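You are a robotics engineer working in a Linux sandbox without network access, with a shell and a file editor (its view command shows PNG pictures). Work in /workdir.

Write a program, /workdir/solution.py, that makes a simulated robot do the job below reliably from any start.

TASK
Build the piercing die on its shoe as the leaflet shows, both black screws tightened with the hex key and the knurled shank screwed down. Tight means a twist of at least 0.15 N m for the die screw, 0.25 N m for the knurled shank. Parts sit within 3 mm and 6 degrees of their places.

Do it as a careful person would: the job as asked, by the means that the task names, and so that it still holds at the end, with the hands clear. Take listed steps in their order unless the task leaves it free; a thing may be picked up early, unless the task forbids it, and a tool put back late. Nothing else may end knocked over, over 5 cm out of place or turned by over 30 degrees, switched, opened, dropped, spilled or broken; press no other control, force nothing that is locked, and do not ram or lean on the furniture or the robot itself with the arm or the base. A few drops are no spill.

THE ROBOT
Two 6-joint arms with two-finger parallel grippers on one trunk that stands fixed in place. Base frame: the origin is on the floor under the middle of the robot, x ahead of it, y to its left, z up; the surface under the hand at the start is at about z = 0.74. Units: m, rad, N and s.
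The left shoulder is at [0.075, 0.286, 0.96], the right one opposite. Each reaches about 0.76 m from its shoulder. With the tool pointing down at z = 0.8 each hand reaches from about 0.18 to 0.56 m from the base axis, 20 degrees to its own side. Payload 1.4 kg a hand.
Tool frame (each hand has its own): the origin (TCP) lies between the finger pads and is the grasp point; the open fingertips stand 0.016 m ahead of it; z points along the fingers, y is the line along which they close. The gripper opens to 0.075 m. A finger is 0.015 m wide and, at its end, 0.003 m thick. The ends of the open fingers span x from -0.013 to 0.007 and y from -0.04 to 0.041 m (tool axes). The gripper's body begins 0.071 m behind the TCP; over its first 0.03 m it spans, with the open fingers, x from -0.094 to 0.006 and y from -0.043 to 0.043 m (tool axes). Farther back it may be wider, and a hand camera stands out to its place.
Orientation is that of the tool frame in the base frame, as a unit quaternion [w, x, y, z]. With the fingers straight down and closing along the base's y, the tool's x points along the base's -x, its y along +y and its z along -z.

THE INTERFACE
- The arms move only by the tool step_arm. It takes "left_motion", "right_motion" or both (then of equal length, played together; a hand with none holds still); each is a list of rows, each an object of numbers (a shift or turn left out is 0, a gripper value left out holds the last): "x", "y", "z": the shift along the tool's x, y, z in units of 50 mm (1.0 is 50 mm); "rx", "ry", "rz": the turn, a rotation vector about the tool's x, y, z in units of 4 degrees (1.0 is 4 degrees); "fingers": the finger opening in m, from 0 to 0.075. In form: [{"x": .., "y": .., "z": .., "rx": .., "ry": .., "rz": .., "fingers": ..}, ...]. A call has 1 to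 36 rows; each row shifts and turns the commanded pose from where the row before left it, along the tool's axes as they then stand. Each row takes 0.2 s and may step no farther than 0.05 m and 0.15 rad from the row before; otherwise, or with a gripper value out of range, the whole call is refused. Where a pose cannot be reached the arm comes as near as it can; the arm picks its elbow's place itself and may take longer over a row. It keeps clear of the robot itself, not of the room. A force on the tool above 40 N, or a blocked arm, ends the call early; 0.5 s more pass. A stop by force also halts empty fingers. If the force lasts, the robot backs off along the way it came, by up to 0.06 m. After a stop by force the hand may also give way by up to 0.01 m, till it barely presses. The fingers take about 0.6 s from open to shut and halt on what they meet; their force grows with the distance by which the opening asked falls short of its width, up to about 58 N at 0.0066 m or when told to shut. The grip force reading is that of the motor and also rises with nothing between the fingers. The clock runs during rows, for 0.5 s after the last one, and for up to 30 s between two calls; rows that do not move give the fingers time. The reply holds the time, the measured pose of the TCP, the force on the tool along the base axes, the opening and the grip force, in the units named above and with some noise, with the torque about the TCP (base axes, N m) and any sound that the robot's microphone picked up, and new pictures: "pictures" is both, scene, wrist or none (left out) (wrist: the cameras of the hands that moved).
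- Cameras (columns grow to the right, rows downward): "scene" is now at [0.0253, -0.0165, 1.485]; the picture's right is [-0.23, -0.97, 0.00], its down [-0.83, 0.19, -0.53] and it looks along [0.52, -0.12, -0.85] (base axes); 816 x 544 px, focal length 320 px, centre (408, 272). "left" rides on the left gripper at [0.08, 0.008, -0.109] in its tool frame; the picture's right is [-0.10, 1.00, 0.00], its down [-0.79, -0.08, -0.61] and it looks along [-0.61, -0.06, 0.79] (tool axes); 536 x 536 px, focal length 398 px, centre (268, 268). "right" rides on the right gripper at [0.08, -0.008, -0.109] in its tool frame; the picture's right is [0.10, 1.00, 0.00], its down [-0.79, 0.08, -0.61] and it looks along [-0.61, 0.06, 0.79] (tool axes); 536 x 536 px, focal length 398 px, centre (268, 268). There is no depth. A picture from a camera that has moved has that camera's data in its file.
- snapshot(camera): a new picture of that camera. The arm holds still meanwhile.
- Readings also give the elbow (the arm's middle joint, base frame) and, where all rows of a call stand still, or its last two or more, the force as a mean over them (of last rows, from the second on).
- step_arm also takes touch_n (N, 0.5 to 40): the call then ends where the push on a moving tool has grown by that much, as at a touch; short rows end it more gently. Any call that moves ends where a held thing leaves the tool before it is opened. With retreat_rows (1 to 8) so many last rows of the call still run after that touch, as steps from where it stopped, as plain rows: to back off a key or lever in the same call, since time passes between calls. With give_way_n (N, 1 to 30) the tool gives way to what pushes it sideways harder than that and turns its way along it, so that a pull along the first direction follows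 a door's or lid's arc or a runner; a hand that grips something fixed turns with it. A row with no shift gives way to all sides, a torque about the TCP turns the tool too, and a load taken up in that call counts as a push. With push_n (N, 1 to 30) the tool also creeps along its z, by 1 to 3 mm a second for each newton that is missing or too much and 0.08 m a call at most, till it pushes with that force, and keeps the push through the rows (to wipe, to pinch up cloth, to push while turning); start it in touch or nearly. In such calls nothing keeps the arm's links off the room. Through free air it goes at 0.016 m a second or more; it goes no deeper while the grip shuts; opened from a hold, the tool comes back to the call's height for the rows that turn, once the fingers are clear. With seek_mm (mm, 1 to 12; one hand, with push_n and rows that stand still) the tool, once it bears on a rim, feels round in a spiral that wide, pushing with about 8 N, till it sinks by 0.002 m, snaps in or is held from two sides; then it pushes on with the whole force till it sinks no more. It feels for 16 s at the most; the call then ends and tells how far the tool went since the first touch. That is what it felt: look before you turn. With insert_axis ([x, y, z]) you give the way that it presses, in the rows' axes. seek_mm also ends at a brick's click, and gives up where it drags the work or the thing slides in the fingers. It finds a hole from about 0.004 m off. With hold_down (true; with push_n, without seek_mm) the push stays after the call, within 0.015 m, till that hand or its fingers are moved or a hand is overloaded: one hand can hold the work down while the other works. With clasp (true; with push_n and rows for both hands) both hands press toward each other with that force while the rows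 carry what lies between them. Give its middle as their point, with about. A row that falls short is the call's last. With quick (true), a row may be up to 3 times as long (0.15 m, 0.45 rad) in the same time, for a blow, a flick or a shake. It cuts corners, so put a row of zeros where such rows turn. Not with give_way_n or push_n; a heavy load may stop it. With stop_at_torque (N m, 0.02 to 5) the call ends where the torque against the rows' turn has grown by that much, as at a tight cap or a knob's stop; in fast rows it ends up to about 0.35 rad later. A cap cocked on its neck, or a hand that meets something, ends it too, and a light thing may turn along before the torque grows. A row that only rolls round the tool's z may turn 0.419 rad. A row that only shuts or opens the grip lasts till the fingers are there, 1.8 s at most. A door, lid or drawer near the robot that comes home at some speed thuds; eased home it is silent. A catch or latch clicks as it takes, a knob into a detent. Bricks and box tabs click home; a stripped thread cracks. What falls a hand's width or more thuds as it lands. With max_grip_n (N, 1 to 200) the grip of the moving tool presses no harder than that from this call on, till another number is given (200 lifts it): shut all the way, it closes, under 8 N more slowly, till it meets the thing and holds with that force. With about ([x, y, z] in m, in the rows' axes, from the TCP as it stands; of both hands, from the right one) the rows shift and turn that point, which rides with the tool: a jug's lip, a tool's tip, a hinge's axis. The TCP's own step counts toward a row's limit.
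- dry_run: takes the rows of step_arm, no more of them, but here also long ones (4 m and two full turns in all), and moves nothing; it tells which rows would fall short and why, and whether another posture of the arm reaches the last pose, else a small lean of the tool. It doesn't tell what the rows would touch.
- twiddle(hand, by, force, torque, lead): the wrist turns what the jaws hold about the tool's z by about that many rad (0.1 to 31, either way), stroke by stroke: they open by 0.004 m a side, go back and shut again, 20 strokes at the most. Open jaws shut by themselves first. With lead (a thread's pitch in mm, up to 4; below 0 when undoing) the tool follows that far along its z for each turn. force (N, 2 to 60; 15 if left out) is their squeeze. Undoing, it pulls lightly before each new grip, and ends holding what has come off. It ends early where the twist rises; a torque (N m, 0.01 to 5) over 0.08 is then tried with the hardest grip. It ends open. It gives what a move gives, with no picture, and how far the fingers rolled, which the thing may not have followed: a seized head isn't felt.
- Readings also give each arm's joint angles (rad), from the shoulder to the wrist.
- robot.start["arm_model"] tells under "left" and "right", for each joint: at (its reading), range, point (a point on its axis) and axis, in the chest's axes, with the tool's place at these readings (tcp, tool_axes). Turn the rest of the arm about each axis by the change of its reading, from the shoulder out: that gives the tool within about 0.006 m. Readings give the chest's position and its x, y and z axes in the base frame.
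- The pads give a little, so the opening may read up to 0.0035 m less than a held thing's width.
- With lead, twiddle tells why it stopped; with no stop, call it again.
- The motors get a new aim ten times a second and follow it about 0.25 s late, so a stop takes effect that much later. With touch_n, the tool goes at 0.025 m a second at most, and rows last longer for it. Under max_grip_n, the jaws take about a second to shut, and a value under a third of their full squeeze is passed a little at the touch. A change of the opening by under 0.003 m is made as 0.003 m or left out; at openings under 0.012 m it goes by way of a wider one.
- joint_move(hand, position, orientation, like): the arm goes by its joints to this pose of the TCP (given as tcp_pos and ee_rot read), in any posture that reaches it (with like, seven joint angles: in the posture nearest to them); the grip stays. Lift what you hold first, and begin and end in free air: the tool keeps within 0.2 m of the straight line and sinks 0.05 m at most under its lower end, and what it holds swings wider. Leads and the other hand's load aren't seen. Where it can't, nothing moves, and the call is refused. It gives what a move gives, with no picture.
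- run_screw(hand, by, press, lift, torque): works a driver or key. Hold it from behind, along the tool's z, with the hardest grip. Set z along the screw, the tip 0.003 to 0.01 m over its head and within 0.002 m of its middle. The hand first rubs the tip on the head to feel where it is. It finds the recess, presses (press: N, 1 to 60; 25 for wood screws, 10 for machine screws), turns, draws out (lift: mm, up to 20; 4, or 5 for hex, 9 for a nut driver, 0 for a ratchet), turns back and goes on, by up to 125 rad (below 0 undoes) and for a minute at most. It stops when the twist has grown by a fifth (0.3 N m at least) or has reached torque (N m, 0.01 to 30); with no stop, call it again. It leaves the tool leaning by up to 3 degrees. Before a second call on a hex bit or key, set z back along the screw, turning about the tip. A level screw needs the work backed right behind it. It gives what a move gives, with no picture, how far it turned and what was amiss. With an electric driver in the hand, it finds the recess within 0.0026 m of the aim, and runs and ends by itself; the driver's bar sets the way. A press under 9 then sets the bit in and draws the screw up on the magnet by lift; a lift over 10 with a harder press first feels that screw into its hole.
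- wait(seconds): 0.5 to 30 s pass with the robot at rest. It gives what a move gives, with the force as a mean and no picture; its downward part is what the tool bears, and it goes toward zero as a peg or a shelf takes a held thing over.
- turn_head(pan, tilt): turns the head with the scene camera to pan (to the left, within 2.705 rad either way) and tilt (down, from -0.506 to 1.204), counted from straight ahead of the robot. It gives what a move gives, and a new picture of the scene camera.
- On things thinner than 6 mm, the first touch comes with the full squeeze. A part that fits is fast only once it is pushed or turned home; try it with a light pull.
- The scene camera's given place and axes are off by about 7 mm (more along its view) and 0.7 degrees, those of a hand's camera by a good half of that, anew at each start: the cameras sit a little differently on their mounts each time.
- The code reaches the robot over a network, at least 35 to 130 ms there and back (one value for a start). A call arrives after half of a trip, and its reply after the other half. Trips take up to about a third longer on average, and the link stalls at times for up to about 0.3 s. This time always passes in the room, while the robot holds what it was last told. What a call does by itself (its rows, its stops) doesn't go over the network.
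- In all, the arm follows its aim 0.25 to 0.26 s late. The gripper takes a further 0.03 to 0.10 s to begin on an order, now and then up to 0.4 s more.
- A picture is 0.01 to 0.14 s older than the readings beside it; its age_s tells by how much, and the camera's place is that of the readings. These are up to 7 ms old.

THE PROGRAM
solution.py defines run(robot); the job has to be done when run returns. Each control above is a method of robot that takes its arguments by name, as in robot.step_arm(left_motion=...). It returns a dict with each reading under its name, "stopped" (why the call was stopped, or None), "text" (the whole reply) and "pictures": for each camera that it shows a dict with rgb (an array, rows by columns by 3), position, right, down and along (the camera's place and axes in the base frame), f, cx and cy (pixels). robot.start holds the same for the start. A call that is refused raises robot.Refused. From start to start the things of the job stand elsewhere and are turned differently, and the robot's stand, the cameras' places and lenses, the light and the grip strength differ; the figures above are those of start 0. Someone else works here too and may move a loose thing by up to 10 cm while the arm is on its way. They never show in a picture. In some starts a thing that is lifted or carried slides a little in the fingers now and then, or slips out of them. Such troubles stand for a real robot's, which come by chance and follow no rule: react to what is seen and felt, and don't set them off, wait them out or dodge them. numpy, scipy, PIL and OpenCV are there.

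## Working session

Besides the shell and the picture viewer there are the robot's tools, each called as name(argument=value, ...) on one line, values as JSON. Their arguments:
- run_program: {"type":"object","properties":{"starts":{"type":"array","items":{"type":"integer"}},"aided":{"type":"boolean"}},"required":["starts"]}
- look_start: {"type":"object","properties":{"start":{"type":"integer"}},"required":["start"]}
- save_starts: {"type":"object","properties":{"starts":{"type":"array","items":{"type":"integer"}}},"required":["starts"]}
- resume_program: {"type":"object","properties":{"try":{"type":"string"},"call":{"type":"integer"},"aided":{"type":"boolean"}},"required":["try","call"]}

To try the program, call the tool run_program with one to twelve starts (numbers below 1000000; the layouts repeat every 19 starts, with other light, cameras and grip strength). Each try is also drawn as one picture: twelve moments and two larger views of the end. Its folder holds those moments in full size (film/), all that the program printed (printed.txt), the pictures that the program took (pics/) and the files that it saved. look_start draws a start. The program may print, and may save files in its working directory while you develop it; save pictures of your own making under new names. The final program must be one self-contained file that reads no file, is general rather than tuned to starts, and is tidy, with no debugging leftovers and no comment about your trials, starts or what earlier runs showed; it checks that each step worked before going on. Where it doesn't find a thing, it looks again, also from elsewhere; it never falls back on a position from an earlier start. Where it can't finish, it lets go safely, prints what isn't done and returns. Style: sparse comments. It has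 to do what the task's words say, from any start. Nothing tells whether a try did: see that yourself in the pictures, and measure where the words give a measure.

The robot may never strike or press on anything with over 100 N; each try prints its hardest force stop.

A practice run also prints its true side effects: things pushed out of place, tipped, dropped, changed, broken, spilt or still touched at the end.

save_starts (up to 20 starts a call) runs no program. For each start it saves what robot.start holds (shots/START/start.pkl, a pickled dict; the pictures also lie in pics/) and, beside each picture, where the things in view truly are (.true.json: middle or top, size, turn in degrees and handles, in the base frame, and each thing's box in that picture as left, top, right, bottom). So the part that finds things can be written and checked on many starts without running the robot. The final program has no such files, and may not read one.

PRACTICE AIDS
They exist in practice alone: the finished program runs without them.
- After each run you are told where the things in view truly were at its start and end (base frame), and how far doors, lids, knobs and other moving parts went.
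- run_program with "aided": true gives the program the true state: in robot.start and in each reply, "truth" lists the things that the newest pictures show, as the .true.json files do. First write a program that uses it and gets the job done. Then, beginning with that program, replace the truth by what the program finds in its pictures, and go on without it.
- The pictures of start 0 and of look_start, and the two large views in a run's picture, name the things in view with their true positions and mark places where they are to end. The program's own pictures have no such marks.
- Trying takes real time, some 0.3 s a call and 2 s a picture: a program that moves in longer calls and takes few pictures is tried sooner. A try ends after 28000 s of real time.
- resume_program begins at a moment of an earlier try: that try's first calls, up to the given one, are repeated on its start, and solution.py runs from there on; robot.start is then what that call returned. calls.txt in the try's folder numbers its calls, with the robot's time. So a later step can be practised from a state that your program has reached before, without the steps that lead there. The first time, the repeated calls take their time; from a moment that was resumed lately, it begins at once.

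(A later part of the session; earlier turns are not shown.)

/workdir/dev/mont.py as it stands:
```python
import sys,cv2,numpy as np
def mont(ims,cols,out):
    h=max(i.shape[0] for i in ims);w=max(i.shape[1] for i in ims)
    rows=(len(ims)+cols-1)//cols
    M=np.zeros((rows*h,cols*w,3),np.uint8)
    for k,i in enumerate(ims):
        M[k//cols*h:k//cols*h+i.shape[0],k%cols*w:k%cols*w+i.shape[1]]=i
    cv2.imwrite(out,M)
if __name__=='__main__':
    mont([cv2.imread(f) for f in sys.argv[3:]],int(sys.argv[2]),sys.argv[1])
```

```bash
cd /workdir; python dev/k9.py '053*' | cut -c1-260; cat dev/k9.py; cat dev/sec.sh; cat dev/s.sh
```

```text
/053_start0 ['right', '56.0'] n 17 slip [12.  10.7  3.1] first [ 0.  -0.2  0.1] astray [-0.5  1.4 -0.8] [-0.2 -2.6 -1.2] turns [121 119 121 119 121 119 120   1   0]
/053_start0 ['right', '56.0'] n 13 slip [ 4.6  0.2 -1.1] first [ 0.5 -0.7  0.2] astray [ 0.5 -2.3 -1.3] [-0.8 -2.2 -2.6] turns [118 120 120 120 120 121 120 119 120]
053_start11 ['right', '48.0'] n 14 slip [7.8 3.3 6.8] first [-0.5  0.7  0.5] astray [-0.9  1.9 -0.4] [-1.2  0.4  0.5] turns [ 83   0 120 119 121 120 120 120 120]
053_start11 ['right', '48.0'] n 18 slip [10.8 -2.  16.5] first [ 0.4 -0.3  0.3] astray [ 0.6 -0.5  0.2] [ 0.  -1.5 -0.6] turns [ 75  69  96  88 102 108  91 107  30]
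053_start12 ['right', '48.0'] n 17 slip [3.8 5.3 5.5] first [-1.9  1.9  0.1] astray [-1.1 -0.5 -0.8] [-1.5 -0.8 -0.8] turns [109 120 120  19 101 120 119 121 119]
053_start12 ['right', '48.0'] n 17 slip [ 9.7 -1.5  3.8] first [ 0.9 -1.1 -0.4] astray [-1.8  0.   0.8] [-2.3  0.7  0.4] turns [  3  97   2 118 120  68   0 112 120]
053_start17 ['right', '24.0'] n 31 slip [ 5.5 -1.2  2.6] first [-0.1  0.1 -0.1] astray [-0.2 -0.7  0.4] [-0.1 -0.8  0.2] turns [116 120 120  60  54   0  66   0   0]
053_start17 ['right', '24.0'] n 31 slip [ 6.1 -1.2  2.8] first [-0.  -0.2  0.1] astray [-0.1 -0.3  0.6] [-0.3 -0.6  0.9] turns [5 0 0 0 1 0 0 0 0]
053_start17 ['right', '24.0'] n 31 slip [ 6.2 -1.1  2.8] first [-0.4  0.2 -0. ] astray [ 0.1 -0.3  0.6] [-0.1 -0.6  0.4] turns [1 0 0 0 0 0 0 0 0]
053_start17 ['right', '24.0'] n 31 slip [ 6.7 -1.7  3. ] first [ 0.3 -0.5  0.2] astray [-0.5 -0.6  0.4] [-0.6 -1.   0.6] turns [0 4 0 0 0 0 0 0 1]
/053_start2 ['right', '8.0'] n 16 slip [0.6 0.2 0.1] first [-0.3  0.3 -0.1] astray [ 1.2 -1.   0.6] [ 1.2 -1.9 -0.2] turns [115 120 120 103  18  92  87  60 119]
/053_start2 ['right', '8.0'] n 15 slip [ 1.  -0.4  0.6] first [ 0.   0.  -0.1] astray [ 0.5 -1.4 -0.4] [ 0.6 -1.2 -0.1] turns [ 97  76  33  71  60 120 120 120 120]
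/053_start6 ['right', '48.0'] n 31 slip [13.1  0.4  6.5] first [-0.4  0.8 -0.3] astray [-1.3  2.5  0.8] [-0.2  1.4 -0.3] turns [122 120 120 120 120 120 120 120   0]
/053_start6 ['right', '48.0'] n 3 slip [0.8 0.5 0.8] first [ 0.4 -0.1  0.1] astray [-0.7  0.7  1.1] [-0.8  0.   1.5] turns [3 2]
/053_start6 ['right', '48.0'] n 18 slip [ 9.3 -2.7  3.7] first [ 0.1 -0.4  0.2] astray [-0.7 -1.8  1.2] [-0.5  0.3 -0.5] turns [118   0 120   4   2 114 120 120 120]
/053_start7 ['0.78', 'tilt'] n 31 slip [18.8 -5.8 25.2] first [ 0.7  0.5 -2.3] astray [-0.2 -1.   1.5] [-2.  -2.6  0.3] turns [120   0   0   0   0 357 344   0   0]
/053_start8 ['right', '40.0'] n 13 slip [4.1 0.  2. ] first [ 0.4 -0.6  0.2] astray [-0.   0.3 -0.2] [ 0.7 -0.9 -0. ] turns [ 95 120 120  79 101 120 120 120 120]
/053_start8 ['right', '40.0'] n 16 slip [5.5 0.3 3.1] first [-0.1  0.2  0.1] astray [-0.2 -1.  -0.2] [-0.4 -1.8 -0.2] turns [ 79 120 120 119   7  15  99 120 119]
import re,glob,sys,numpy as np
np.set_printoptions(precision=1,suppress=True,linewidth=200)
for d in sorted(glob.glob('/workdir/runs/'+sys.argv[1])):
    L=open(d+'/notes.txt').read().split('\n');rows=[];last=None
    def flush():
        global rows
        if len(rows)>2:
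            S=np.array([r[0] for r in rows]);A=np.array([r[1] for r in rows]);Y=np.array([r[2] for r in rows])
            print(d[-11:],tilt,'n',len(rows),'slip',S.sum(0)[[0,2,4]],'first',S[0,[0,2,4]],'astray',A[0],A[-1],'turns',(-np.diff(Y)%360).astype(int)[:9])
        rows=[]
    for l in L:
        if l.startswith('key plan'): tilt=l.split()[3:6:2]
        if l.startswith('== state'): flush()
        if ' track ' in l:
            v=re.findall(r'\[([^\]]*)\]',l);last=(np.array(v[1].split(),float),np.array(v[2].split(),float))
        if l.startswith('  head'):
            m=re.search(r'\]\), ([-\d.]+),',l);rows.append((*last,float(m.group(1)) if m else 0))
    flush()
#!/bin/bash
# sec.sh RUN state [grep -v] [head] [skip] [width]
f=$(ls -d /workdir/runs/$1 | tail -1)/notes.txt
awk "/^== state $2( |\$)/{f=1} f" $f | sed 's/array//g; s/np.float64//g; s/  */ /g; s/\[ /[/g; s/ \]/]/g; s/hand out of reach, approached as far as the arm can//' | grep -v "sight\| part \|overview${3:+\|$3}" | cut -c1-${6:-170} | tail -n +${5:-1} | head -${4:-40}
#!/bin/bash
# s.sh RUNGLOB : events only
for d in /workdir/runs/$1; do echo "#### $(basename $d)"; sed 's/array//g; s/np.float64//g; s/  */ /g' $d/notes.txt | awk '/^== state/{s=$3" "$5" "$6} /PECK|DOUBT|LOST|TROUBLE|GAVE|REFUSED|STOP|tight path -[1-9][0-9]/{ if ($0 !~ /torque grew/) {k=$1; if (s!=ps){printf "\n[%s]", s; ps=s; pk=""; pl=""}; if (k=="PECK") printf "+"; else if ($0==pl) printf "*"; else {sub(/ the /," "); printf " %s;", substr($0,1,'${2:-50}')}; if (k!="PECK") pl=$0; pk=k}}' | cut -c1-${3:-330}; echo; done | grep -v '^$'
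```

```bash
cd /workdir; cat src/m7_plan.py
```

```text
# ---------------------------------------------------------------- choosing grasps

# Which solids of a part the fingers may take, and how far under their tops.
GRIPPED = {'pin': {0: (7, 10, 14)}, 'button': {1: (3, 5), 0: (7, 10)}, 'screw': {1: (2.5, 4.5), 0: (11, 14)},
           'pillar': {0: (18, 35, 55)}, 'spring': {0: (10, 18)}, 'bush': {1: (3, 5), 0: (8, 11)},
           'punch': {1: (4, 6), 0: (15,)}, 'shank': {2: (10, 18), 1: (5,)}, 'block': {0: (6, 8)}, 'plate': {0: (8, 10)},
           'key': {0: (25, 40)}}
PINCHES = ((4, 14), (3, 13), (1.5, 11), (0, 8), (-3, 3))


def on_pads(points):
    x, z = points[:, 0], points[:, 2]
    return (x < 6) & (z < 15) & (z > -12) & (x > np.interp(-z, -FINGER[:, 0], FINGER[:, 1]) + 1)


class Hold:
    """A way to hold a part: the tool's pose in the part's frame, and the width between the fingers."""

    def __init__(self, pose, pinch, width, cost):
        self.pose, self.pinch, self.width, self.cost = pose, pinch, width, cost

    def askew(self, angle):
        """The tool's pose for a grip in which the jaws swing the part round by an angle."""
        point = apply(self.pose, self.pinch)
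        return shift(*point) @ rot_x(angle) @ shift(*-point) @ self.pose


@cache
def holds(kind):
    shape, found = SHAPES[kind], []
    itself = Obstacles([Thing(kind, np.eye(4))])
    finger, hand = hand_cloud(0)
    for index, depths in GRIPPED[kind].items():
        solid = shape.solids[index]
        middle, half = solid.pose[2, 3], solid.half
        ways = [(0, 2 * half[1], 0)] * (kind != 'key') + [(np.pi / 2, 2 * half[0], 2)] * (kind in ('block', 'key'))
        span = np.arange(0.25 - half[2], half[2], 0.5)
        face = np.array(list(product([0] if solid.round else (-6, -3, 0, 3, 6), [0], middle + span)))
        tilts = [t for t in (*range(-160, 161, 8), 52, 60) if solid.round or abs(t) < 65]
        for (turn, width, extra), tilt, depth, (x, z) in product(ways, tilts, depths, PINCHES):
            T = rot_z(turn) @ shift(z=middle + half[2] - depth) @ pointing(0, rad(tilt)) @ shift(-x, 0, -z)
            contact = on_pads(apply(inverse(T), apply(rot_z(turn), face))).mean() * 2 * half[2]
            cloud = np.vstack([finger + (0, width / 2 + 3, 0, 0), hand])
            collar = itself.each(apply(T, finger[:, :3] + (0, width / 2, 0)))[itself.half[:, 0, 0] > half[0]]
            if contact > 4 and (collar > 2.5).all() and (itself.distance(apply(T, cloud[:, :3]), 70) - cloud[:, 3]).min() > 1:
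                found.append(Hold(T, (x, 0, z), width, extra + 14 / min(contact, 20) + max(z - 11, 0) ** 2 / 6))
    if shape.round and shape.height < 66:
        for side, (x, z) in product((-1, 1), PINCHES[:4]):
            T = shift(z=shape.height / 2) @ rot_x(side * np.pi / 2) @ shift(-x, 0, -z)
            found.append(Hold(T, (x, 0, z), shape.height, 4 + z / 4))
    return found


def variants(kind, pose, step):
    """The poses in which a part looks the same."""
    shape = SHAPES[kind]
    if not shape.round:
        return [pose, pose @ rot_z(np.pi)]
    if pose[2, 2] < -0.9 and kind in REVERSIBLE:
        pose = pose @ shift(z=shape.height) @ rot_x(np.pi)
    if abs(pose[2, 2]) > 0.9:
        return [pose @ rot_z(rad(a)) for a in range(0, 360, step)]
    ends = [pose] + [pose @ shift(z=shape.height) @ rot_x(np.pi)] * (kind in REVERSIBLE)
    return [T @ rot_z(np.arctan2(T[2, 1], T[2, 0]) + rad(a)) for T in ends for a in (*range(0, 360, 15), -7, 7, 173, 187)]


class Seat:
    """A pose for a part: on a flat top, or in or on hosts, which it meets at the height of their mouth."""

    def __init__(self, pose, hosts=(), mouth=None):
        self.pose, self.hosts, self.mouth = pose, hosts, mouth

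    @property
    def depth(self):
        return self.mouth - self.pose[2, 3]

    @property
    def entry(self):
        return np.r_[self.pose[:2, 3], self.mouth]


class Stance:
    """Where a hand stands at a seat, how far it rises from there, how early it lets go and how wide it opens."""
    astray, turn = np.zeros(3), 0.0

    def __init__(self, seat, arm, hold, tool, rise, drop, opening, cost, skew=0.0):
        self.seat, self.arm, self.hold, self.tool, self.skew = seat, arm, hold, tool, skew
        self.part = tool @ inverse(hold.askew(skew))
        self.rise, self.drop, self.opening, self.cost = rise, drop, opening, cost


class Site:
    """The ways in which the hands can come straight down on a part in a seat."""

    def __init__(self, body, thing, seat, drops=(0,), others=None, skews=(0,), step=15):
        self.body, self.seat, self.drops, self.known = body, seat, drops, {}
        pose = seat.pose
        self.holds, parts = holds(thing.kind), np.array(variants(thing.kind, pose, step))
        others = others or body.others(thing)
        self.firm = Obstacles([t for t in others if t.firm])
        self.loose = Obstacles([t for t in others if not t.firm])
        self.tools = tools = np.concatenate([parts @ np.array([h.askew(a) if a else h.pose for h in self.holds])[:, None]
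                                             for a in skews], 1)
        top = apply(pose, thing.shape.vertices)[:, 2].max()
        self.rises = np.maximum(top + 26 - tools[..., 2, 3], 20 if seat.mouth is None else seat.depth + 12)
        tilt, lean = np.arccos(-tools[..., 2, 2].clip(-1, 1)), abs(tools[..., 2, 1])
        usable = (tilt < 1.45) & (lean < 0.6)
        self.skews = np.repeat(skews, len(parts))
        awkward = 1.35 * tilt ** 2 + 8 * lean + 10 * abs(self.skews)
        ends = np.array([tools[usable]] * 2)
        ends[1, :, 2, 3] += self.rises[usable]
        self.strain = {}
        for arm in body.arms:
            margin = np.zeros(usable.shape)
            margin[usable] = arm.margin(ends).min(0)
            self.strain[arm] = np.where(margin > 0.015, 0.12 / margin.clip(0.01, 0.6) + awkward, np.inf)

    def stance(self, arm, index):
        if (arm, index) not in self.known:
            self.known[arm, index] = self.search(arm, index)
        return self.known[arm, index]

    def search(self, arm, index):
        hold, strain, best = self.holds[index], self.strain[arm][index], None
        for i in np.argsort(strain)[:np.isfinite(strain).sum()]:
            for drop, room in product(self.drops, (7, 3.5, 2)):
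                cost = strain[i] + 10 / room ** 2 + drop / 6
                if best and best.cost < cost + 0.1:
                    continue
                opening, rise = min(hold.width + 2 * room, 75), self.rises[index, i]
                cost += self.crowding(arm, self.body.cloud(arm, opening, hold.width), shift(z=drop) @ self.tools[index, i], rise - drop)
                if cost < (best.cost if best else 50):
                    best = Stance(self.seat, arm, hold, self.tools[index, i], rise, drop, opening, cost, self.skews[i])
        return best

    def crowding(self, arm, cloud, T, rise):
        points, radii = apply(T, cloud[:, :3]), cloud[:, 3]
        if (points[:, 2] - radii).min() < -0.5:
            return np.inf
        firm, loose = min(6, 6 * ((points[:, 2] + 0.5) / (radii + 0.5)).min() - 5.5), 12
        for z in np.linspace(0, rise, 2 + int(rise / 22)):
            firm = min(firm, (self.firm.distance(points + z * UP, 60) - radii).min())
            if firm < -1.5:
                return np.inf
            loose = min(loose, (self.loose.distance(points + z * UP, 65) - radii).min())
            if loose < 0.8:
                return np.inf
        berth = min(self.body.berth(arm, cloud, shift(z=z) @ T) for z in (0, rise))
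        if berth < 0:
            return np.inf
        return 1.8 / max(firm, 0.5) + 3 * max(0.5 - firm, 0) + 12 / loose - 1.3 + 0.3 * max(14 - berth, 0)

    def best_cost(self):
        """The cost of the handiest stance."""
        best = transfer(self, self)
        return best[0] / 2 if best else np.inf


def transfer(source, target, bound=40.0):
    """The cheapest pair of stances that carries a part from one site to another, with its cost."""
    arms, best = list(source.strain), None
    least = np.array([source.strain[arm].min(1) + target.strain[arm].min(1) for arm in arms])
    least += [hold.cost + 0.5 for hold in source.holds]
    for side, index in zip(*np.unravel_index(np.argsort(least, None), least.shape)):
        if least[side, index] > bound:
            break
        if (a := source.stance(arms[side], index)) and (b := target.stance(arms[side], index)):
            if a.hold.cost + a.cost + b.cost < bound:
                bound = a.hold.cost + a.cost + b.cost
                best = (bound, a, b)
    return best


class Planner(Surveyor):
    """Finds a way to bring a part to a site, with a stop between where one grasp cannot do it."""

    def free_places(self, thing, count, keep_out=()):
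        """Clear places on the bench, spread out, the handiest first."""
        grid = np.mgrid[180:700:15, -800:800:15, 10:11].reshape(3, -1).T.astype(float)
        size = max(thing.shape.radius, thing.shape.height / 2)
        grid = grid[self.on_bench(grid, 35 + size)]
        obstacles = Obstacles([*self.others(thing), *keep_out])
        room = np.minimum(obstacles.distance(grid, 200), obstacles.distance(grid + 40 * UP, 200)) - size
        reach = np.array([norm(grid[:, :2] - arm.base[:2], axis=1) for arm in self.arms])
        cost = 900 / np.clip(room, 1, 70) + np.maximum(reach - 400, 0).sum(0) / 12 + np.maximum(300 - reach, 0).sum(0) / 4
        cost[room < 14] = np.inf
        places = []
        while len(places) < count and np.isfinite(cost.min()):
            places.append(grid[cost.argmin(), :2])
            cost[norm(grid[:, :2] - places[-1], axis=1) < 70] = np.inf
        return places

    def stops(self, thing, keep_out):
        """Sites where a part can be set down on its way, each with a price for the risk."""
        kind, shape = thing.kind, thing.shape
        others = self.others(thing) + [Thing('die', self.shoe.pose)]
        if kind in ('shank', 'pillar', 'screw'):
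            taken = Obstacles([t for t in self.things if not t.firm] + list(keep_out))
            foot = shape.solids[0]
            for x, y, z, radius in self.rack.shape.holes:
                pose = self.rack.pose @ shift(x, y, max(6, z - 2 * foot.half[2]))
                if foot.half[0] + 0.2 < radius < foot.half[0] + 2 and taken.distance(apply(pose, shape.skin)).min() > 8:
                    yield Site(self, thing, Seat(pose, [self.rack], z), (0, 4, 8), others), 1
        stands = thing.pose[2, 2] > 0.9 and 0 in RESTS[kind]
        for x, y in self.free_places(thing, 6, keep_out):
            for tilt in RESTS[kind]:
                if tilt == 0 or not stands and tilt < 180:
                    for yaw in range(0, 360 if tilt else 45 if shape.round else 180, 45):
                        seat = Seat(flat(x, y, rad(yaw)) @ resting(kind, tilt))
                        yield Site(self, thing, seat, others=others), 1.5 * (tilt > 0)

    def seat_of(self, thing):
        if thing.seat:
            return Seat(thing.pose, thing.seat.hosts, thing.seat.mouth)
        for holder in (self.rack, self.stand):
            if Obstacles([holder]).distance(thing.pose[None, :3, 3])[0] < -2:
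                return Seat(thing.pose, [holder], 25)
        return Seat(thing.pose)

    def source(self, thing, others=None):
        """The site of a part as it lies. Skewed grips are tried where square ones are awkward."""
        for limit, skew, step in ((7, 0, 15), (12, 1, 10), (0, 3, 6)):
            site = Site(self, thing, self.seat_of(thing), (0,), others, 0.2 * np.arange(-skew, skew + 1), step)
            if site.best_cost() < limit:
                break
        return site

    def in_the_way(self, thing):
        """The loose part that makes a part much harder to take, and the space that the hand needs there."""
        free = self.source(thing, [t for t in self.fixed() if t is not thing])
        if not free.best_cost() < self.source(thing).best_cost() - 4:
            return None, ()
        stance = transfer(free, free)[1]
        cloud, hand = self.cloud(stance.arm, stance.opening), [shift(z=z) @ stance.tool for z in (0, stance.rise)]
        points, radii = np.vstack([apply(T, cloud[:, :3]) for T in hand]), np.tile(cloud[:, 3], 2)
        loose = [t for t in self.others(thing) if t not in self.fixed()]
        return min(loose, key=lambda t: (Obstacles([t]).distance(points, 99) - radii).min()), [Thing('hand', T) for T in hand]

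    def route(self, thing, target, direct=True, keep_out=()):
        """The cost of the best way and the stances of its first leg."""
        source = self.source(thing)
        best = direct and transfer(source, target) or (90.0, None, None)
        floor = source.best_cost() + target.best_cost() + 5
        for site, risk in self.stops(thing, keep_out) if best[0] > floor else ():
            spent = 3 + risk
            if first := transfer(source, site, min(best[0] - spent - 2.5, 40)):
                second = transfer(site, target, min(best[0] - spent - first[0], 40))
                if (total := spent + first[0] + (second[0] if second else 45)) < best[0]:
                    best = (total, *first[1:])
        return best

    def cut_off(self, thing):
        """Whether the growing die would get between the hands and a part."""
        others, seat = [t for t in self.others(thing) if t.firm], self.seat_of(thing)
        return (Site(self, thing, seat, others=others + [Thing('die', self.shoe.pose)]).best_cost()
                > Site(self, thing, seat, others=others).best_cost() + 2.5)
```

```bash
cd /workdir; dev/sec.sh 053_start17 480 "host\|settle\|lag" 90 1 200
```

```text
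== state 480 
 vantages 100 [(413, 161, 14)] barred 0
 wide 0.85 157 0.85 158
 track 2 0.85 157 [0.7 -0.66 -0.43] slip [2.36 0.11 -0.77 0.56 -1.67 -0.04] arm [-0.01 -1.19 -0.24] [0.43 0.34 0.42]
 wide 0.87 167 0.84 177
 track 2 0.87 167 [0.4 0.53 0.99] slip [0.38 -0.05 -0.3 -0.03 0.01 -0.03] arm [0.67 -0.77 0.67] [0.59 0.27 0.42]
 wide 0.79 159 0.81 159
 track 2 0.79 159 [-0.72 -0.29 -0.21] slip [0.53 -0.1 -0.55 -0.05 0.21 -0.11] arm [-0.24 -0.45 0.28] [0.46 0.34 0.42]
 steady [0.38 -1.1 0.28]
 wide 0.83 158 0.82 158
 track 2 0.83 158 [-0.04 -0.07 0.1] slip [-0.06 -0.02 0.05 -0.07 -0.14 -0.06] arm [-0.21 -0.69 0.39] [0.46 0.34 0.41]
 head [429.48 -21.57 54.17] 0.62 52 (([-3.48, -11.43, -0.67]), -173.0, 0) 
 miss [1.16 0.56 0.31]
 miss [-0.34 -0.53 -1.08]
 in [-0.87 1.25 -3.01] [-4.4 -2. -0.7]
 wound 125.55 Tz 0.05 [] F [-3.2 -4.3 -1.8] off [-0.04 -0.06 -1.19]
 wide 0.82 158 0.84 158
 track 2 0.82 158 [-0.86 0.72 0.05] slip [-0.03 0.09 0.23 -0.06 0.13 -0.09] arm [-0.42 -0.3 0.45] [0.48 0.34 0.42]
 head [429.59 -21.73 54.69] 0.66 56 (([-3.59, -11.27, -1.19]), 71.0, 0) 
 miss [0.21 1. -0.63]
 miss [-1.02 -0.02 -1.27]
 miss [0.4 -0.79 -1.03]
 in [-0.78 0.42 -2.17] [3.1 1. 5.]
 wound 125.7 Tz 0.07 [] F [-3.3 -4. -2.5] off [1.09 -1.32 -0.36]
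 wide 0.84 158 0.84 158
 track 2 0.84 158 [-0.02 -0.13 -0.06] slip [0.2 0.07 0.03 -0.11 -0.09 -0.11] arm [0.46 -1.2 0.28] [0.42 0.33 0.42]
 head [429.69 -21.88 54.89] 0.59 59 (([-3.69, -11.12, -1.39]), -49.0, 0) 
 miss [0.22 -0.11 -1.2]
 in [0.02 0.29 -4.2] [0.2 0.4 1.4]
 wound 125.6 Tz 0.05 [] F [-3.7 -3.1 -4.2] off [-1.37 0.42 -0.81]
 wide 0.85 157 0.84 157
 track 2 0.85 157 [-0.9 0.45 0.21] slip [-0.01 0.07 0.14 -0.12 0.04 -0.13] arm [-0.42 -0.63 0.56] [0.41 0.33 0.42]
 head [429.76 -22.09 54.85] 0.58 55 (([-3.76, -10.91, -2.35]), -169.0, 0) 
 miss [-0.68 0.28 -1.73]
 in [0.94 0.78 -3.08] [0.9 0. 1.7]
 wound 125.78 Tz 0.0 [] F [-3.8 -3.6 -2.5] off [-0.06 -1.82 1.22]
 wide 0.83 159 0.83 159
 track 2 0.83 159 [-0.91 0.05 -0.42] slip [0.2 0.02 -0.01 -0.11 0.31 -0.04] arm [-0.51 -0.61 -0.1] [0.41 0.33 0.41]
 head [429.85 -22.27 54.8] 0.52 56 (([-3.85, -10.73, -2.3]), 131.0, 0) 
 miss [-1.32 -0.56 -2.65]
 miss [-0.19 0.05 -0.84]
 in [0.92 0.57 -3.24] [-0.9 0.4 0.5]
 wound 125.6 Tz 0.03 [] F [-2.8 -3.4 -1.9] off [-0.18 0.09 1.12]
 wide 0.83 157 0.83 157
 track 2 0.83 157 [-0.81 0.31 0.23] slip [0.03 0.06 -0.05 -0.06 -0. -0.04] arm [-0.36 -0.75 0.49] [0.39 0.33 0.42]
 head [429.91 -22.42 54.95] 0.55 58 (([-3.91, -10.58, -2.45]), 77.0, 0) 
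 miss [-1.13 0.28 -1.65]
 miss [0.76 0.93 -1.23]
 miss [1.8 0.69 1.71]
 in [0.48 1.45 -1.26] [0.3 0.2 1.3]
 wound 125.59 Tz 0.03 [] F [-2.7 -1.7 -0.7] off [-1.21 0.17 0.38]
 wide 0.85 158 0.84 158
 track 2 0.85 158 [-0.63 0.55 0.18] slip [0.23 0.01 -0.01 -0.12 0. -0.09] arm [-0.2 -0.41 0.51] [0.4 0.33 0.42]
 head [429.98 -22.54 55.08] 0.62 58 (([-3.98, -10.46, -2.58]), 77.0, 0) 
 miss [0.04 0.07 -1.81]
 in [-0.29 0.07 -2.65] [-4.8 -2.4 -0.5]
 wound 125.78 Tz 0.09 [] F [-3.4 -3.1 -4.8] off [-0.79 -0.51 -0.78]
 wide 0.85 157 0.85 157
 track 2 0.85 157 [-0.81 0.35 0.31] slip [0.12 0.07 -0.24 -0.02 0.16 -0.07] arm [-0.46 -0.46 0.48] [0.41 0.33 0.42]
 head [430.03 -22.7 55.07] 0.58 59 (([-4.03, -10.3 , -2.57]), 11.0, 0) 
 miss [-0.7 0.04 -1.44]
 in [0.26 0.46 -2.35] [1.5 0.2 0.8]
 wound 125.68 Tz 0.02 [] F [2.7 1.2 1.4] off [-0.07 0.34 0.72]
 wide 0.86 162 0.84 162
 track 2 0.86 162 [-0.97 0.51 -0.3] slip [0.32 -0.04 0.16 -0.15 -0. 0.03] arm [-0.49 -0.43 0.14] [0.42 0.34 0.42]
 head [430.02 -22.85 55.19] 0.57 58 (([-4.02, -10.15, -2.69]), 11.0, 0) 
 miss [-0.51 -0.36 -0.4]
 in [0.61 -0.26 -3.5] [0. -0.2 0.6]
 wound 125.52 Tz 0.01 [] F [-3.7 -3.5 -1.2] off [-0.74 0.45 1.01]
 wide 0.83 158 0.85 158
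 track 2 0.85 158 [-0.73 -0.11 0.3] slip [0.35 -0.02 -0.47 -0.04 0.14 -0.03] arm [-0.43 -0.77 0.4] [0.4 0.33 0.42]
 head [430.04 -23. 55.26] 0.62 60 (([-4.04, -10. , -2.76]), 11.0, 0) 
 miss [-0.6 -0.96 -2.13]
 miss [1.17 0.44 -0.76]
 miss [0.16 0.72 -0.7]
 in [-0.37 -0.91 -3.99] [1.9 1.6 1.8]
 wound 125.6 Tz 0.02 [] F [-2.6 -2.7 -1.2] off [-1.57 0.09 0.86]
 wide 0.83 159 0.81 160
 track 2 0.83 159 [-0.37 -0.08 -0.06] slip [0.37 -0.01 -0.19 -0.09 0.21 0.] arm [-0.01 -0.71 0.2] [0.44 0.34 0.42]
 head [430.03 -23.17 55.35] 0.62 56 (([-4.03, -9.83, -2.85]), -1.0, 0) 
 miss [-0. -0.23 -2.05]
 in [-0.19 0.45 -3.75] [0. 0.7 0.6]
 wound 125.71 Tz 0.02 [] F [1.9 0.9 -0.9] off [-0.23 0.02 1.25]
 wide 0.83 160 0.83 160
 track 2 0.83 160 [-0.79 0.64 0.19] slip [-0.08 0.01 -0.05 -0.04 -0.03 0.01] arm [-0.34 -0.51 0.42] [0.41 0.33 0.42]
 head [430.05 -23.29 55.53] 0.61 59 (([-4.05, -9.71, -4.03]), -43.0, 0) 
 miss [0.42 0.45 -0.29]
 in [1.28 1.11 -2.98] [-2. -1. 0.2]
 wound 125.84 Tz 0.02 [] F [-1.7 -1. -0.5] off [-0.42 0.73 0.19]
 wide 0.84 160 0.83 160
```

```bash
cd /workdir/dev; cat d10.py; cat sh.py; cat x_common.py x_f.py; ls ../runs/053_start17 | head -30; ls ../runs/053_start17 | wc -l
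```

```text
import sys,glob,cv2
from mont import mont
d=sorted(glob.glob(f'/workdir/runs/{sys.argv[1]}'))[-1];lo,hi,step=map(int,sys.argv[2:5])
F=[f for f in sorted(glob.glob(d+'/shots/*track*.png')) if lo<=int(f.split('/')[-1][:4])<=hi]
calls=sorted({f.split('/')[-1][:4] for f in F})[::step][:6]
G=[f for f in F if f.split('/')[-1][:4] in calls][:12]
mont([cv2.imread(f) for f in G],4,'/workdir/v/a.png');print(len(G))
import sys,glob,cv2
from mont import mont
d=sorted(glob.glob(f'/workdir/runs/{sys.argv[1]}'))[-1];pat=sys.argv[2] if len(sys.argv)>2 else '';lo,hi=(int(a) for a in sys.argv[3:5]) if len(sys.argv)>4 else (0,1e9)
F=[f for f in sorted(glob.glob(d+'/shots/*.png')) if any(p in f.split('/')[-1] for p in pat.split(',')) and lo<=int(f.split('/')[-1][:4])<=hi][:16]
mont([cv2.imread(f) for f in F],4 if len(F)>6 or len(F)==4 else min(3,len(F)),'/workdir/v/a.png');print(len(F))


import sys,types
_m=types.ModuleType('lib');_m.__dict__.update(globals());sys.modules['lib']=_m
for _c in list(globals().values()):
    if isinstance(_c,type) and _c.__module__=='<run_path>': _c.__module__='lib'
KIND={'guide pillar':'pillar','dowel pin':'pin','die button':'button','die spring':'spring','punch':'punch','die screw':'screw','guide bush':'bush','punch plate':'plate','die block':'block','knurled shank':'shank','red hex key':'key','leaflet':'leaflet'}
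def finish(b,extra=None):
    st={k:v for k,v in b.robot.start.items() if k!='pictures'}
    st['pictures']={k:{a:c for a,c in v.items() if a!='rgb'} for k,v in b.robot.start['pictures'].items()}
    pickle.dump(dict(start=st,log=LOG,err=[a.error for a in b.arms],things=[(t.kind,t.pose) for t in b.things],sight=[(s[0].name,s[1],s[2],s[3].kind,s[4],s[5]) for s in b.calibration.sightings],tips=[(v.arm.name,p) for v,p in b.calibration.tips],scene=(b.scene.rgb,b.scene.f,b.scene.pose),truth=getattr(b,'alltruth',None),extra=extra,bench=getattr(b,'bench',None)),open('log.pkl','wb'))
def gather(b,r):
    if not hasattr(b,'alltruth'): b.alltruth={}
    if r.get('truth'): b.truth=r['truth']
    for t in r.get('truth') or []: b.alltruth[(t['name'],tuple(np.round(t['centre'],2)))]=t
def snap(b,arm,tag=''):
    r=b.robot.snapshot(camera=arm.name);gather(b,r);v=View(r['pictures'][arm.name],arm)
    LOG.append(('pic',arm.name,tag,v.rgb,arm.q,arm.slack,arm.width));return v
def shot(b,v,tag,*things,half=110):
    import copy
    b.shots=getattr(b,'shots',0)+1
    if not os.path.exists('shots'): os.mkdir('shots')
    im=np.clip((v.rgb[:,:,::-1]/255.)**.8*255,0,255).astype(np.uint8);s=360/half/2
    c=np.clip(v.project(things[0].middle).astype(int),half,536-half)
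    im=cv2.resize(im[c[1]-half:c[1]+half,c[0]-half:c[0]+half],(360,360),interpolation=cv2.INTER_CUBIC)
    for t,col in zip(things,[(0,255,0),(0,255,255),(255,0,255),(255,255,0)]):
        P=edge_points(v,t,t.pose,[o for o in b.things if o is not t and o.kind!=t.kind or norm(o.middle-t.middle)>20])[0]
        for p in v.project(apply(t.pose,P)): cv2.circle(im,tuple(np.round(((p-c+half+.5)*s-.5)*8).astype(int).tolist()),6,col,-1,cv2.LINE_AA,3)
    cv2.putText(im,f'{b.calls} {tag} {things[0].kind}',(3,14),0,.5,(255,255,255),1,cv2.LINE_AA)
    cv2.imwrite(f'shots/{b.calls:04d}_{b.shots:03d}_{tag}.png',im)
    pickle.dump(dict(view=v,tag=tag,things=things,all=b.things,held=b.held,grip=b.grip,bench=b.bench),open(f'shots/{b.calls:04d}_{b.shots:03d}_{tag}.pkl','wb'))
def save(b,tag=''):
    st={k:v for k,v in b.__dict__.items() if k not in('robot','reply','views','truth')}
    pickle.dump(st,open(f'state{b.calls}.pkl','wb'));note('== state',b.calls,tag)
Stance.skew=0.0
def restore(cls,robot,f):
    b=cls.__new__(cls);b.__dict__.update(pickle.load(open('/workdir/runs/'+f,'rb')));b.robot=robot;b.views=[];b.__dict__.setdefault('holder',None);b.__dict__.setdefault('doubt',1.0);b.clouds={a:hand_cloud(a.side) for a in b.arms}
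    for t in b.things: t.shape=SHAPES[t.kind]
    for a in b.arms: a.__dict__.setdefault("astray",np.zeros(3))
    return b
def bye(b):
    for a in b.arms: b.park(a)
    b.robot.turn_head(pan=2.6,tilt=-0.4)


def tr(b,*names):
    return [(t['name'][:9],np.array(t['centre'])*1e3-BENCH,t['yaw'],t['tilt']) for t in getattr(b,'truth',[]) if any(n in t['name'] for n in names)]
def watch(b,arm,point,dist=170,tilt=(10,45)):
    obstacles=Obstacles(b.others());cloud=b.cloud(arm,75);best=None
    for _ in range(400):
        x=b.random.uniform((dist,-60,tilt[0],-10),(dist+120,60,tilt[1],10));T=b.aim(arm,point,*x)
        if arm.margin(T)>.05 and b.gap(cloud,T,obstacles)>15 and not Obstacles(b.others(b.key)).hidden(point[None],(T@arm.eye)[:3,3])[0]:
            c=x[0]+abs(x[1])
            if best is None or c<best[0]: best=(c,T)
    return best[1]

def run(robot):
    R=open('/workdir/dev/RESUME').read().strip()
    if R: b=restore(Builder,robot,R)
    else: b=Builder(robot)
    t0=time.time()
    try:
        b.build()
    except (Trouble,Lost) as e:
        print('GAVE UP',e,b.jobs[0][0]);note('GAVE UP',e);save(b)
    b.withdraw()
    b.robot.turn_head(pan=2.6,tilt=-0.4)
    print('calls',b.calls,'real',round(time.time()-t0),'cpu',round(time.process_time()),'MB',__import__('resource').getrusage(0).ru_maxrss//1000)
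calls.txt
film
film.png
log.pkl
notes.txt
pics
printed.txt
shots
solution.py
state1511.pkl
state2033.pkl
state206.pkl
state238.pkl
state2541.pkl
state272.pkl
state304.pkl
state339.pkl
state377.pkl
state417.pkl
state467.pkl
state480.pkl
state983.pkl
22
```

```bash
cd /workdir; dev/sec.sh 053_start7 486 "host\|settle\|lag\|wide" 110 1 170
```

```text
== state 486 
 vantages 100 [(415, 148, 29)] barred 0
 track 2 0.85 161 [0.9 2.48 -2.08] slip [0.94 0.24 1.91 0.25 -2.43 -0.12] arm [0.63 -1.92 0.03] [0.46 0.33 0.43]
 track 2 0.7 140 [1.22 0.25 0.16] slip [-0.62 -0.2 -0.76 0.12 -1.32 -0.1] arm [0.81 -0.57 -0.43] [0.77 0.27 0.57]
 track 2 0.52 157 [-0.83 1.62 0.82] slip [-0.15 0.13 0.99 -0.03 -1.64 -0.09] arm [0.02 -1.06 0.76] [0.63 0.34 0.56]
 steady [-0.02 0.02 0.76]
 track 2 0.59 158 [-0.31 2.23 0.49] slip [0.74 0.14 0.46 -0.09 -2.27 -0.07] arm [-0.19 -0.99 1.54] [0.59 0.34 0.57]
 head [432.7 -93.61 53.95] 0.64 61 (([7.3 , 6.61, -0.45]), 132.0, 0) 
 miss [-0.08 -0.38 -3.73]
 in [-0.77 1.55 4.08] [-2.2 -3.2 24.4]
 wound 125.38 Tz 0.07 [] F [-3.2 -4.3 15.4] off [14.47 -8.87 12.37]
 track 2 0.57 160 [-1.25 -5.29 -0.84] slip [3.44 0.46 0.01 -0.55 1.87 0.27] arm [-0.31 -1.44 0.93] [0.53 0.33 0.45]
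 head [432.78 -93.58 53.94] 0.7 47 (([7.22, 6.58, -0.44]), 12.0, 0) 
 miss [-0.63 0.12 -0.87]
 in [0.85 0.28 -3.54] [1.5 0.1 1.7]
 wound 125.63 Tz 0.04 [] F [-1. -1.1 -0.9] off [-0.62 0.14 0.09]
 track 2 0.57 159 [-0.69 0.17 -0.28] slip [0.34 -0.11 -0.32 -0.24 -0.95 0.07] arm [-0.53 -0.56 0.42] [0.54 0.34 0.47]
 head [432.76 -93.58 53.75] 0.56 59 (([7.24, 6.58, -0.25]), 12.0, 0) 
 miss [-0.15 -0.26 -0.71]
 in [0.73 0.59 -3.27] [-2.8 -1.3 -1.5]
 wound 125.82 Tz 0.05 [] F [-3.5 -3.3 -1.5] off [-1.52 1.78 0.55]
 track 2 0.55 155 [-0.68 -2.38 2.6] slip [-0.71 -0.31 -2.56 0.04 0.25 -0.06] arm [-0.94 -1.76 1.79] [0.62 0.34 0.5]
 head [432.69 -93.61 53.58] 0.62 55 (([7.31, 6.61, -0.08]), 12.0, 0) 
 miss [-0.83 0.44 -0.63]
 miss [-0.67 0.17 -1.89]
 in [0.46 -0.89 -1.9] [4.3 -0.5 6.1]
 wound 125.5 Tz 0.06 [] F [-2.8 -4.5 0.] off [3.1 -12.18 2.54]
 track 2 0.54 158 [-0.63 -1.17 1.56] slip [-0.05 -0.06 -1.14 -0.06 -0.68 0.01] arm [-0.65 -1.58 1.71] [0.56 0.35 0.49]
 head [432.77 -93.61 53.81] 0.56 59 (([7.23, 6.61, -0.31]), 12.0, 0) 
 miss [1.34 1.51 0.56]
 miss [-1.38 -0.1 -0.08]
 miss [-0.35 0.18 -0.64]
 in [0.28 -0.49 -1.39] [3.7 0.5 5.1]
 wound 125.67 Tz 0.08 [] F [-3.3 -4.5 0.2] off [0.54 -10.72 1.74]
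 track 2 0.57 155 [-0.53 -2.38 1.81] slip [-0.38 -0.01 -2.7 0.03 0.49 -0.04] arm [-0.6 -1.33 0.99] [0.49 0.33 0.44]
 head [432.76 -93.59 54.18] 0.61 57 (([7.24, 6.59, -0.68]), 12.0, 0) 
 miss [1.08 1.88 -0.57]
 miss [1.3 0.94 0.52]
 miss [0.79 0.49 -0.92]
 in [-1.63 -0.89 -1.54] [3.1 -2.3 9.5]
 wound 125.19 Tz 0.06 [] F [-2.8 -5.4 3.5] off [-4.09 -16.79 2.7]
 track 2 0.57 157 [-0.01 -4.86 1.6] slip [0.4 -0.13 -1.8 0.1 2.28 -0.01] arm [-0.17 -1.79 1.38] [0.56 0.34 0.49]
 head [432.72 -93.66 54.3] 0.57 60 (([7.28, 6.66, -0.8]), 15.0, 0) 
 miss [-5.62 -1.2 -4.19]
 miss [-4.9 -1.97 -0.41]
 miss [-3.52 -0.33 -1.41]
 in [3.34 0.92 0.81] [3.9 1. 6.8]
 wound 125.92 Tz 0.06 [] F [-2.3 -4.2 -1.4] off [-0.64 -0.18 -0.31]
 track 2 0.58 161 [-1.05 -3.67 -0.58] slip [0.98 -0.13 0.91 0.22 2.76 -0.04] arm [-1.34 -0.54 0.8] [0.53 0.34 0.44]
 head [432.33 -93.59 54.33] 0.57 61 (([7.67, 6.59, -0.83]), 31.0, 0) 
 miss [7. 3.28 -0.51]
 miss [6.86 1.72 0.33]
 miss [6.68 1.04 0.81]
 in [-6.56 -1.08 -1.42] [-7.6 -2.8 5.6]
 wound 125.74 Tz 0.07 [] F [-0.5 -1.6 -1.1] off [-0.77 -0.28 1.13]
 track 2 0.48 168 [-4.65 -7.88 -3.57] slip [3.2 0.57 0.81 -0.74 2.37 0.38] arm [-3.42 -3.96 -1.48] [1.14 1.69 0.85]
 head [432.33 -93.59 54.17] 0.46 35 (([7.67, 6.59, -0.67]), 31.0, 0) 
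 miss [-0.09 0.71 -1.41]
 in [1.77 -0.37 -3.52] [0. 0.1 0.9]
 wound 125.77 Tz 0.04 [] F [-1.1 -1.9 -0.8] off [-1.86 -0.89 -0.18]
 track 2 0.59 164 [-1.56 -2.21 0.35] slip [0.2 -0.13 -0.48 -0.08 0.3 0.17] arm [-1.48 -1.62 0.9] [1. 1.51 0.87]
 head [432.32 -93.57 54.06] 0.59 39 (([7.68, 6.57, -0.56]), 31.0, 0) 
 miss [-1.11 0.64 -0.76]
 miss [1.46 0.39 0.85]
 miss [1.43 0.39 -1.15]
 in [0.5 0.5 -2.43] [0.6 0.2 0.3]
 wound 125.89 Tz 0.03 [] F [-3.7 -4.3 -1.5] off [-1.85 -0.2 -0.04]
 track 2 0.59 162 [-0.41 -1.11 0.3] slip [0.77 -0.11 -0.02 0.08 0.13 0.14] arm [-0.48 -0.55 1.28] [1.1 1.6 0.83]
 head [432.33 -93.55 54.12] 0.69 42 (([7.67, 6.55, -0.62]), 31.0, 0) 
 miss [0.07 0.89 -0.55]
 miss [-0.23 0.39 -1.24]
 in [-0.75 -0.42 -3.45] [1.4 0. 0.5]
 wound 125.78 Tz 0.04 [] F [-3.7 -3.3 -1.5] off [-1.17 0.29 0.19]
 track 2 0.6 168 [-2.73 -3.38 -3.24] slip [1.6 -0.13 1.24 0.08 0.87 0.11] arm [-2.83 -2.02 -1.39] [1.08 1.52 0.88]
 head [432.33 -93.56 54.37] 0.51 37 (([7.67, 6.56, -0.87]), 31.0, 0) 
 miss [0.24 0.99 -0.61]
 miss [0.54 0.19 -0.09]
 in [-1.14 -0.38 -2.88] [-0.3 0.4 1.]
 wound 125.95 Tz 0.05 [] F [-3.7 -3.6 -1.6] off [-2.19 -0.96 -0.26]
 track 2 0.58 168 [-0.82 -1.92 0.01] slip [0.66 -0.06 0.19 0.05 0.28 0.1] arm [-0.85 -1.32 1.06] [0.99 1.46 0.88]
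 head [432.33 -93.55 54.4] 0.5 34 (([7.67, 6.55, -0.9]), 31.0, 0) 
 miss [-0.95 0.96 0.14]
 miss [-0.02 0.31 -0.26]
 in [-1.5 -0.56 -3.1] [2.1 0.4 0.6]
 wound 125.72 Tz 0.05 [] F [-0.8 -1.5 -0.7] off [-1.1 -0.46 0.56]
 track 2 0.6 168 [-0.77 -3.14 0.61] slip [1.22 -0.09 0.41 0.11 0.83 0.12] arm [-0.86 -1.74 1.91] [0.95 1.38 0.82]
 head [432.32 -93.54 54.29] 0.53 32 (([7.68, 6.54, -0.79]), 31.0, 0) 
 miss [-1.37 0.85 -1.13]
 miss [0.69 0.17 0.13]
 in [0.24 0.02 -2.74] [-3.5 -1. -0.8]
 wound 125.78 Tz 0.04 [] F [-3.7 -4.9 -2.] off [-1.41 0.49 -0.81]
 track 2 0.64 178 [-1.95 -5.02 -3.48] slip [1.77 -0.05 1.07 0.16 1.65 0.05] arm [-2.11 -2.68 -1.72] [0.97 1.44 0.82]
 head [432.31 -93.54 54.14] 0.48 23 (([7.69, 6.54, -0.64]), 31.0, 0) 
 miss [-1.19 -0.02 0.08]
 miss [1.59 0.36 0.7]
 miss [0.62 -0.42 -1.35]
 in [1.12 -0.27 -1.15] [-0.6 0.3 1.6]
 wound 125.72 Tz 0.04 [] F [3.5 2.4 -0.7] off [-1.2 0.15 -0.73]
 track 2 0.61 177 [-1.08 -2.41 -0.88] slip [0.79 -0.05 0.52 0.09 1.2 0.04] arm [-1.18 -0.86 0.3] [1.02 1.49 0.88]
 head [432.3 -93.55 54.08] 0.55 22 (([7.7 , 6.55, -0.58]), 31.0, 0) 
 miss [0.25 -0.38 -0.18]
 in [0.59 0.55 -2.73] [-1.7 0.2 1.2]
 wound 125.59 Tz 0.03 [] F [-3.8 -3.8 -2.2] off [-1.77 0.2 -1.2]
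 track 2 0.61 176 [-0.8 -1.82 -2.96] slip [0.76 -0.01 0.53 0.09 1.11 0.02] arm [-0.9 -0.39 -1.78] [1.05 1.5 0.84]
 head [432.28 -93.55 53.82] 0.5 22 (([7.72, 6.55, -0.32]), 31.0, 0) 
 miss [-0.48 0.02 -0.93]
 in [1.01 0.23 -3.51] [-0.3 0.3 0.9]
 wound 125.83 Tz 0.07 [] F [-3.7 -4. -1.2] off [-1.24 1.24 -0.99]
 track 2 0.66 179 [-1.44 -2.9 -4.59] slip [1.5 -0.05 0.87 0.14 1.92 0.] arm [-1.62 -0.35 -3.09] [0.95 1.42 0.81]
 head [432.28 -93.53 53.69] 0.55 22 (([7.72, 6.53, -0.19]), 31.0, 0) 
```

```bash
cd /workdir/dev; export OMP_NUM_THREADS=1; python d10.py 053_start7 486 560 1; grep -n "key plan" ../runs/053_start7/notes.txt; dev=1; awk '/^key plan/{f=1} f' ../runs/053_start7/notes.txt | head -24 | cut -c1-200
```

```text
12
191:key plan 12.01 right tilt 32.0 6 [126, 126]
588:key plan right 1.35 1.23 tilt 0 [ 0.    9.18 66.25] drop 0 [ 330. -590.   59.] to [ 446.72 -533.28    9.  ]
595:key plan right 0.78 3.94 tilt 0 [ -0.   -11.44  66.87] drop 0 [ 265.07 -613.29    9.  ] to [ 556.03 -498.75    4.43]
key plan 12.01 right tilt 32.0 6 [126, 126]
  lag right [ 4.   -2.42  3.23] [ 0.15  1.22 -0.69] None
    wide 0.88 126 0.95 122
  sight key 0.95 122 [-0.26  3.13  0.68]
   miss [-0.83  0.3  -1.05]
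  grip 17.3 18 [-1.56  1.89 -0.45 -0.22  0.12  0.11]
  way back 20.0 0.14 0.3
== state 486 
  vantages 100 [(415, 148, 29)] barred 0
   host right 0.73 84 [-0.84  1.91 -0.46  0.    0.04 -0.06] [0.33 0.61 0.74]
   host left 0.64 212 [ 0.2   1.3   0.96 -0.19 -0.05  0.04] [1.21 0.82 0.92]
    wide 0.85 161 0.88 161
   track 2 0.85 161 [ 0.9   2.48 -2.08] slip [ 0.94  0.24  1.91  0.25 -2.43 -0.12] arm [ 0.63 -1.92  0.03] [0.46 0.33 0.43]
   host right 0.68 276 [-0.17 -1.37  0.45 -0.15 -0.06  0.07] [0.41 0.36 0.52]
   host left 0.63 212 [-0.66  1.02  0.36 -0.17 -0.08  0.03] [1.21 0.83 0.93]
    wide 0.7 140 0.69 140
   track 2 0.7 140 [1.22 0.25 0.16] slip [-0.62 -0.2  -0.76  0.12 -1.32 -0.1 ] arm [ 0.81 -0.57 -0.43] [0.77 0.27 0.57]
   host right 0.75 84 [ 0.88  0.81 -1.4  -0.1   0.15 -0.15] [0.33 0.6  0.74]
   host left 0.63 215 [-1.02  0.83  0.35 -0.19 -0.06  0.03] [1.2  0.84 0.93]
    wide 0.52 157 0.49 158
   track 2 0.52 157 [-0.83  1.62  0.82] slip [-0.15  0.13  0.99 -0.03 -1.64 -0.09] arm [ 0.02 -1.06  0.76] [0.63 0.34 0.56]
  steady [-0.02  0.02  0.76]
   host right 0.77 86 [ 0.26 -0.06 -0.62 -0.06  0.07 -0.14] [0.33 0.6  0.73]
   host left 0.67 214 [-1.18  1.12  0.72 -0.12 -0.06 -0.02] [1.17 0.81 0.9 ]
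```

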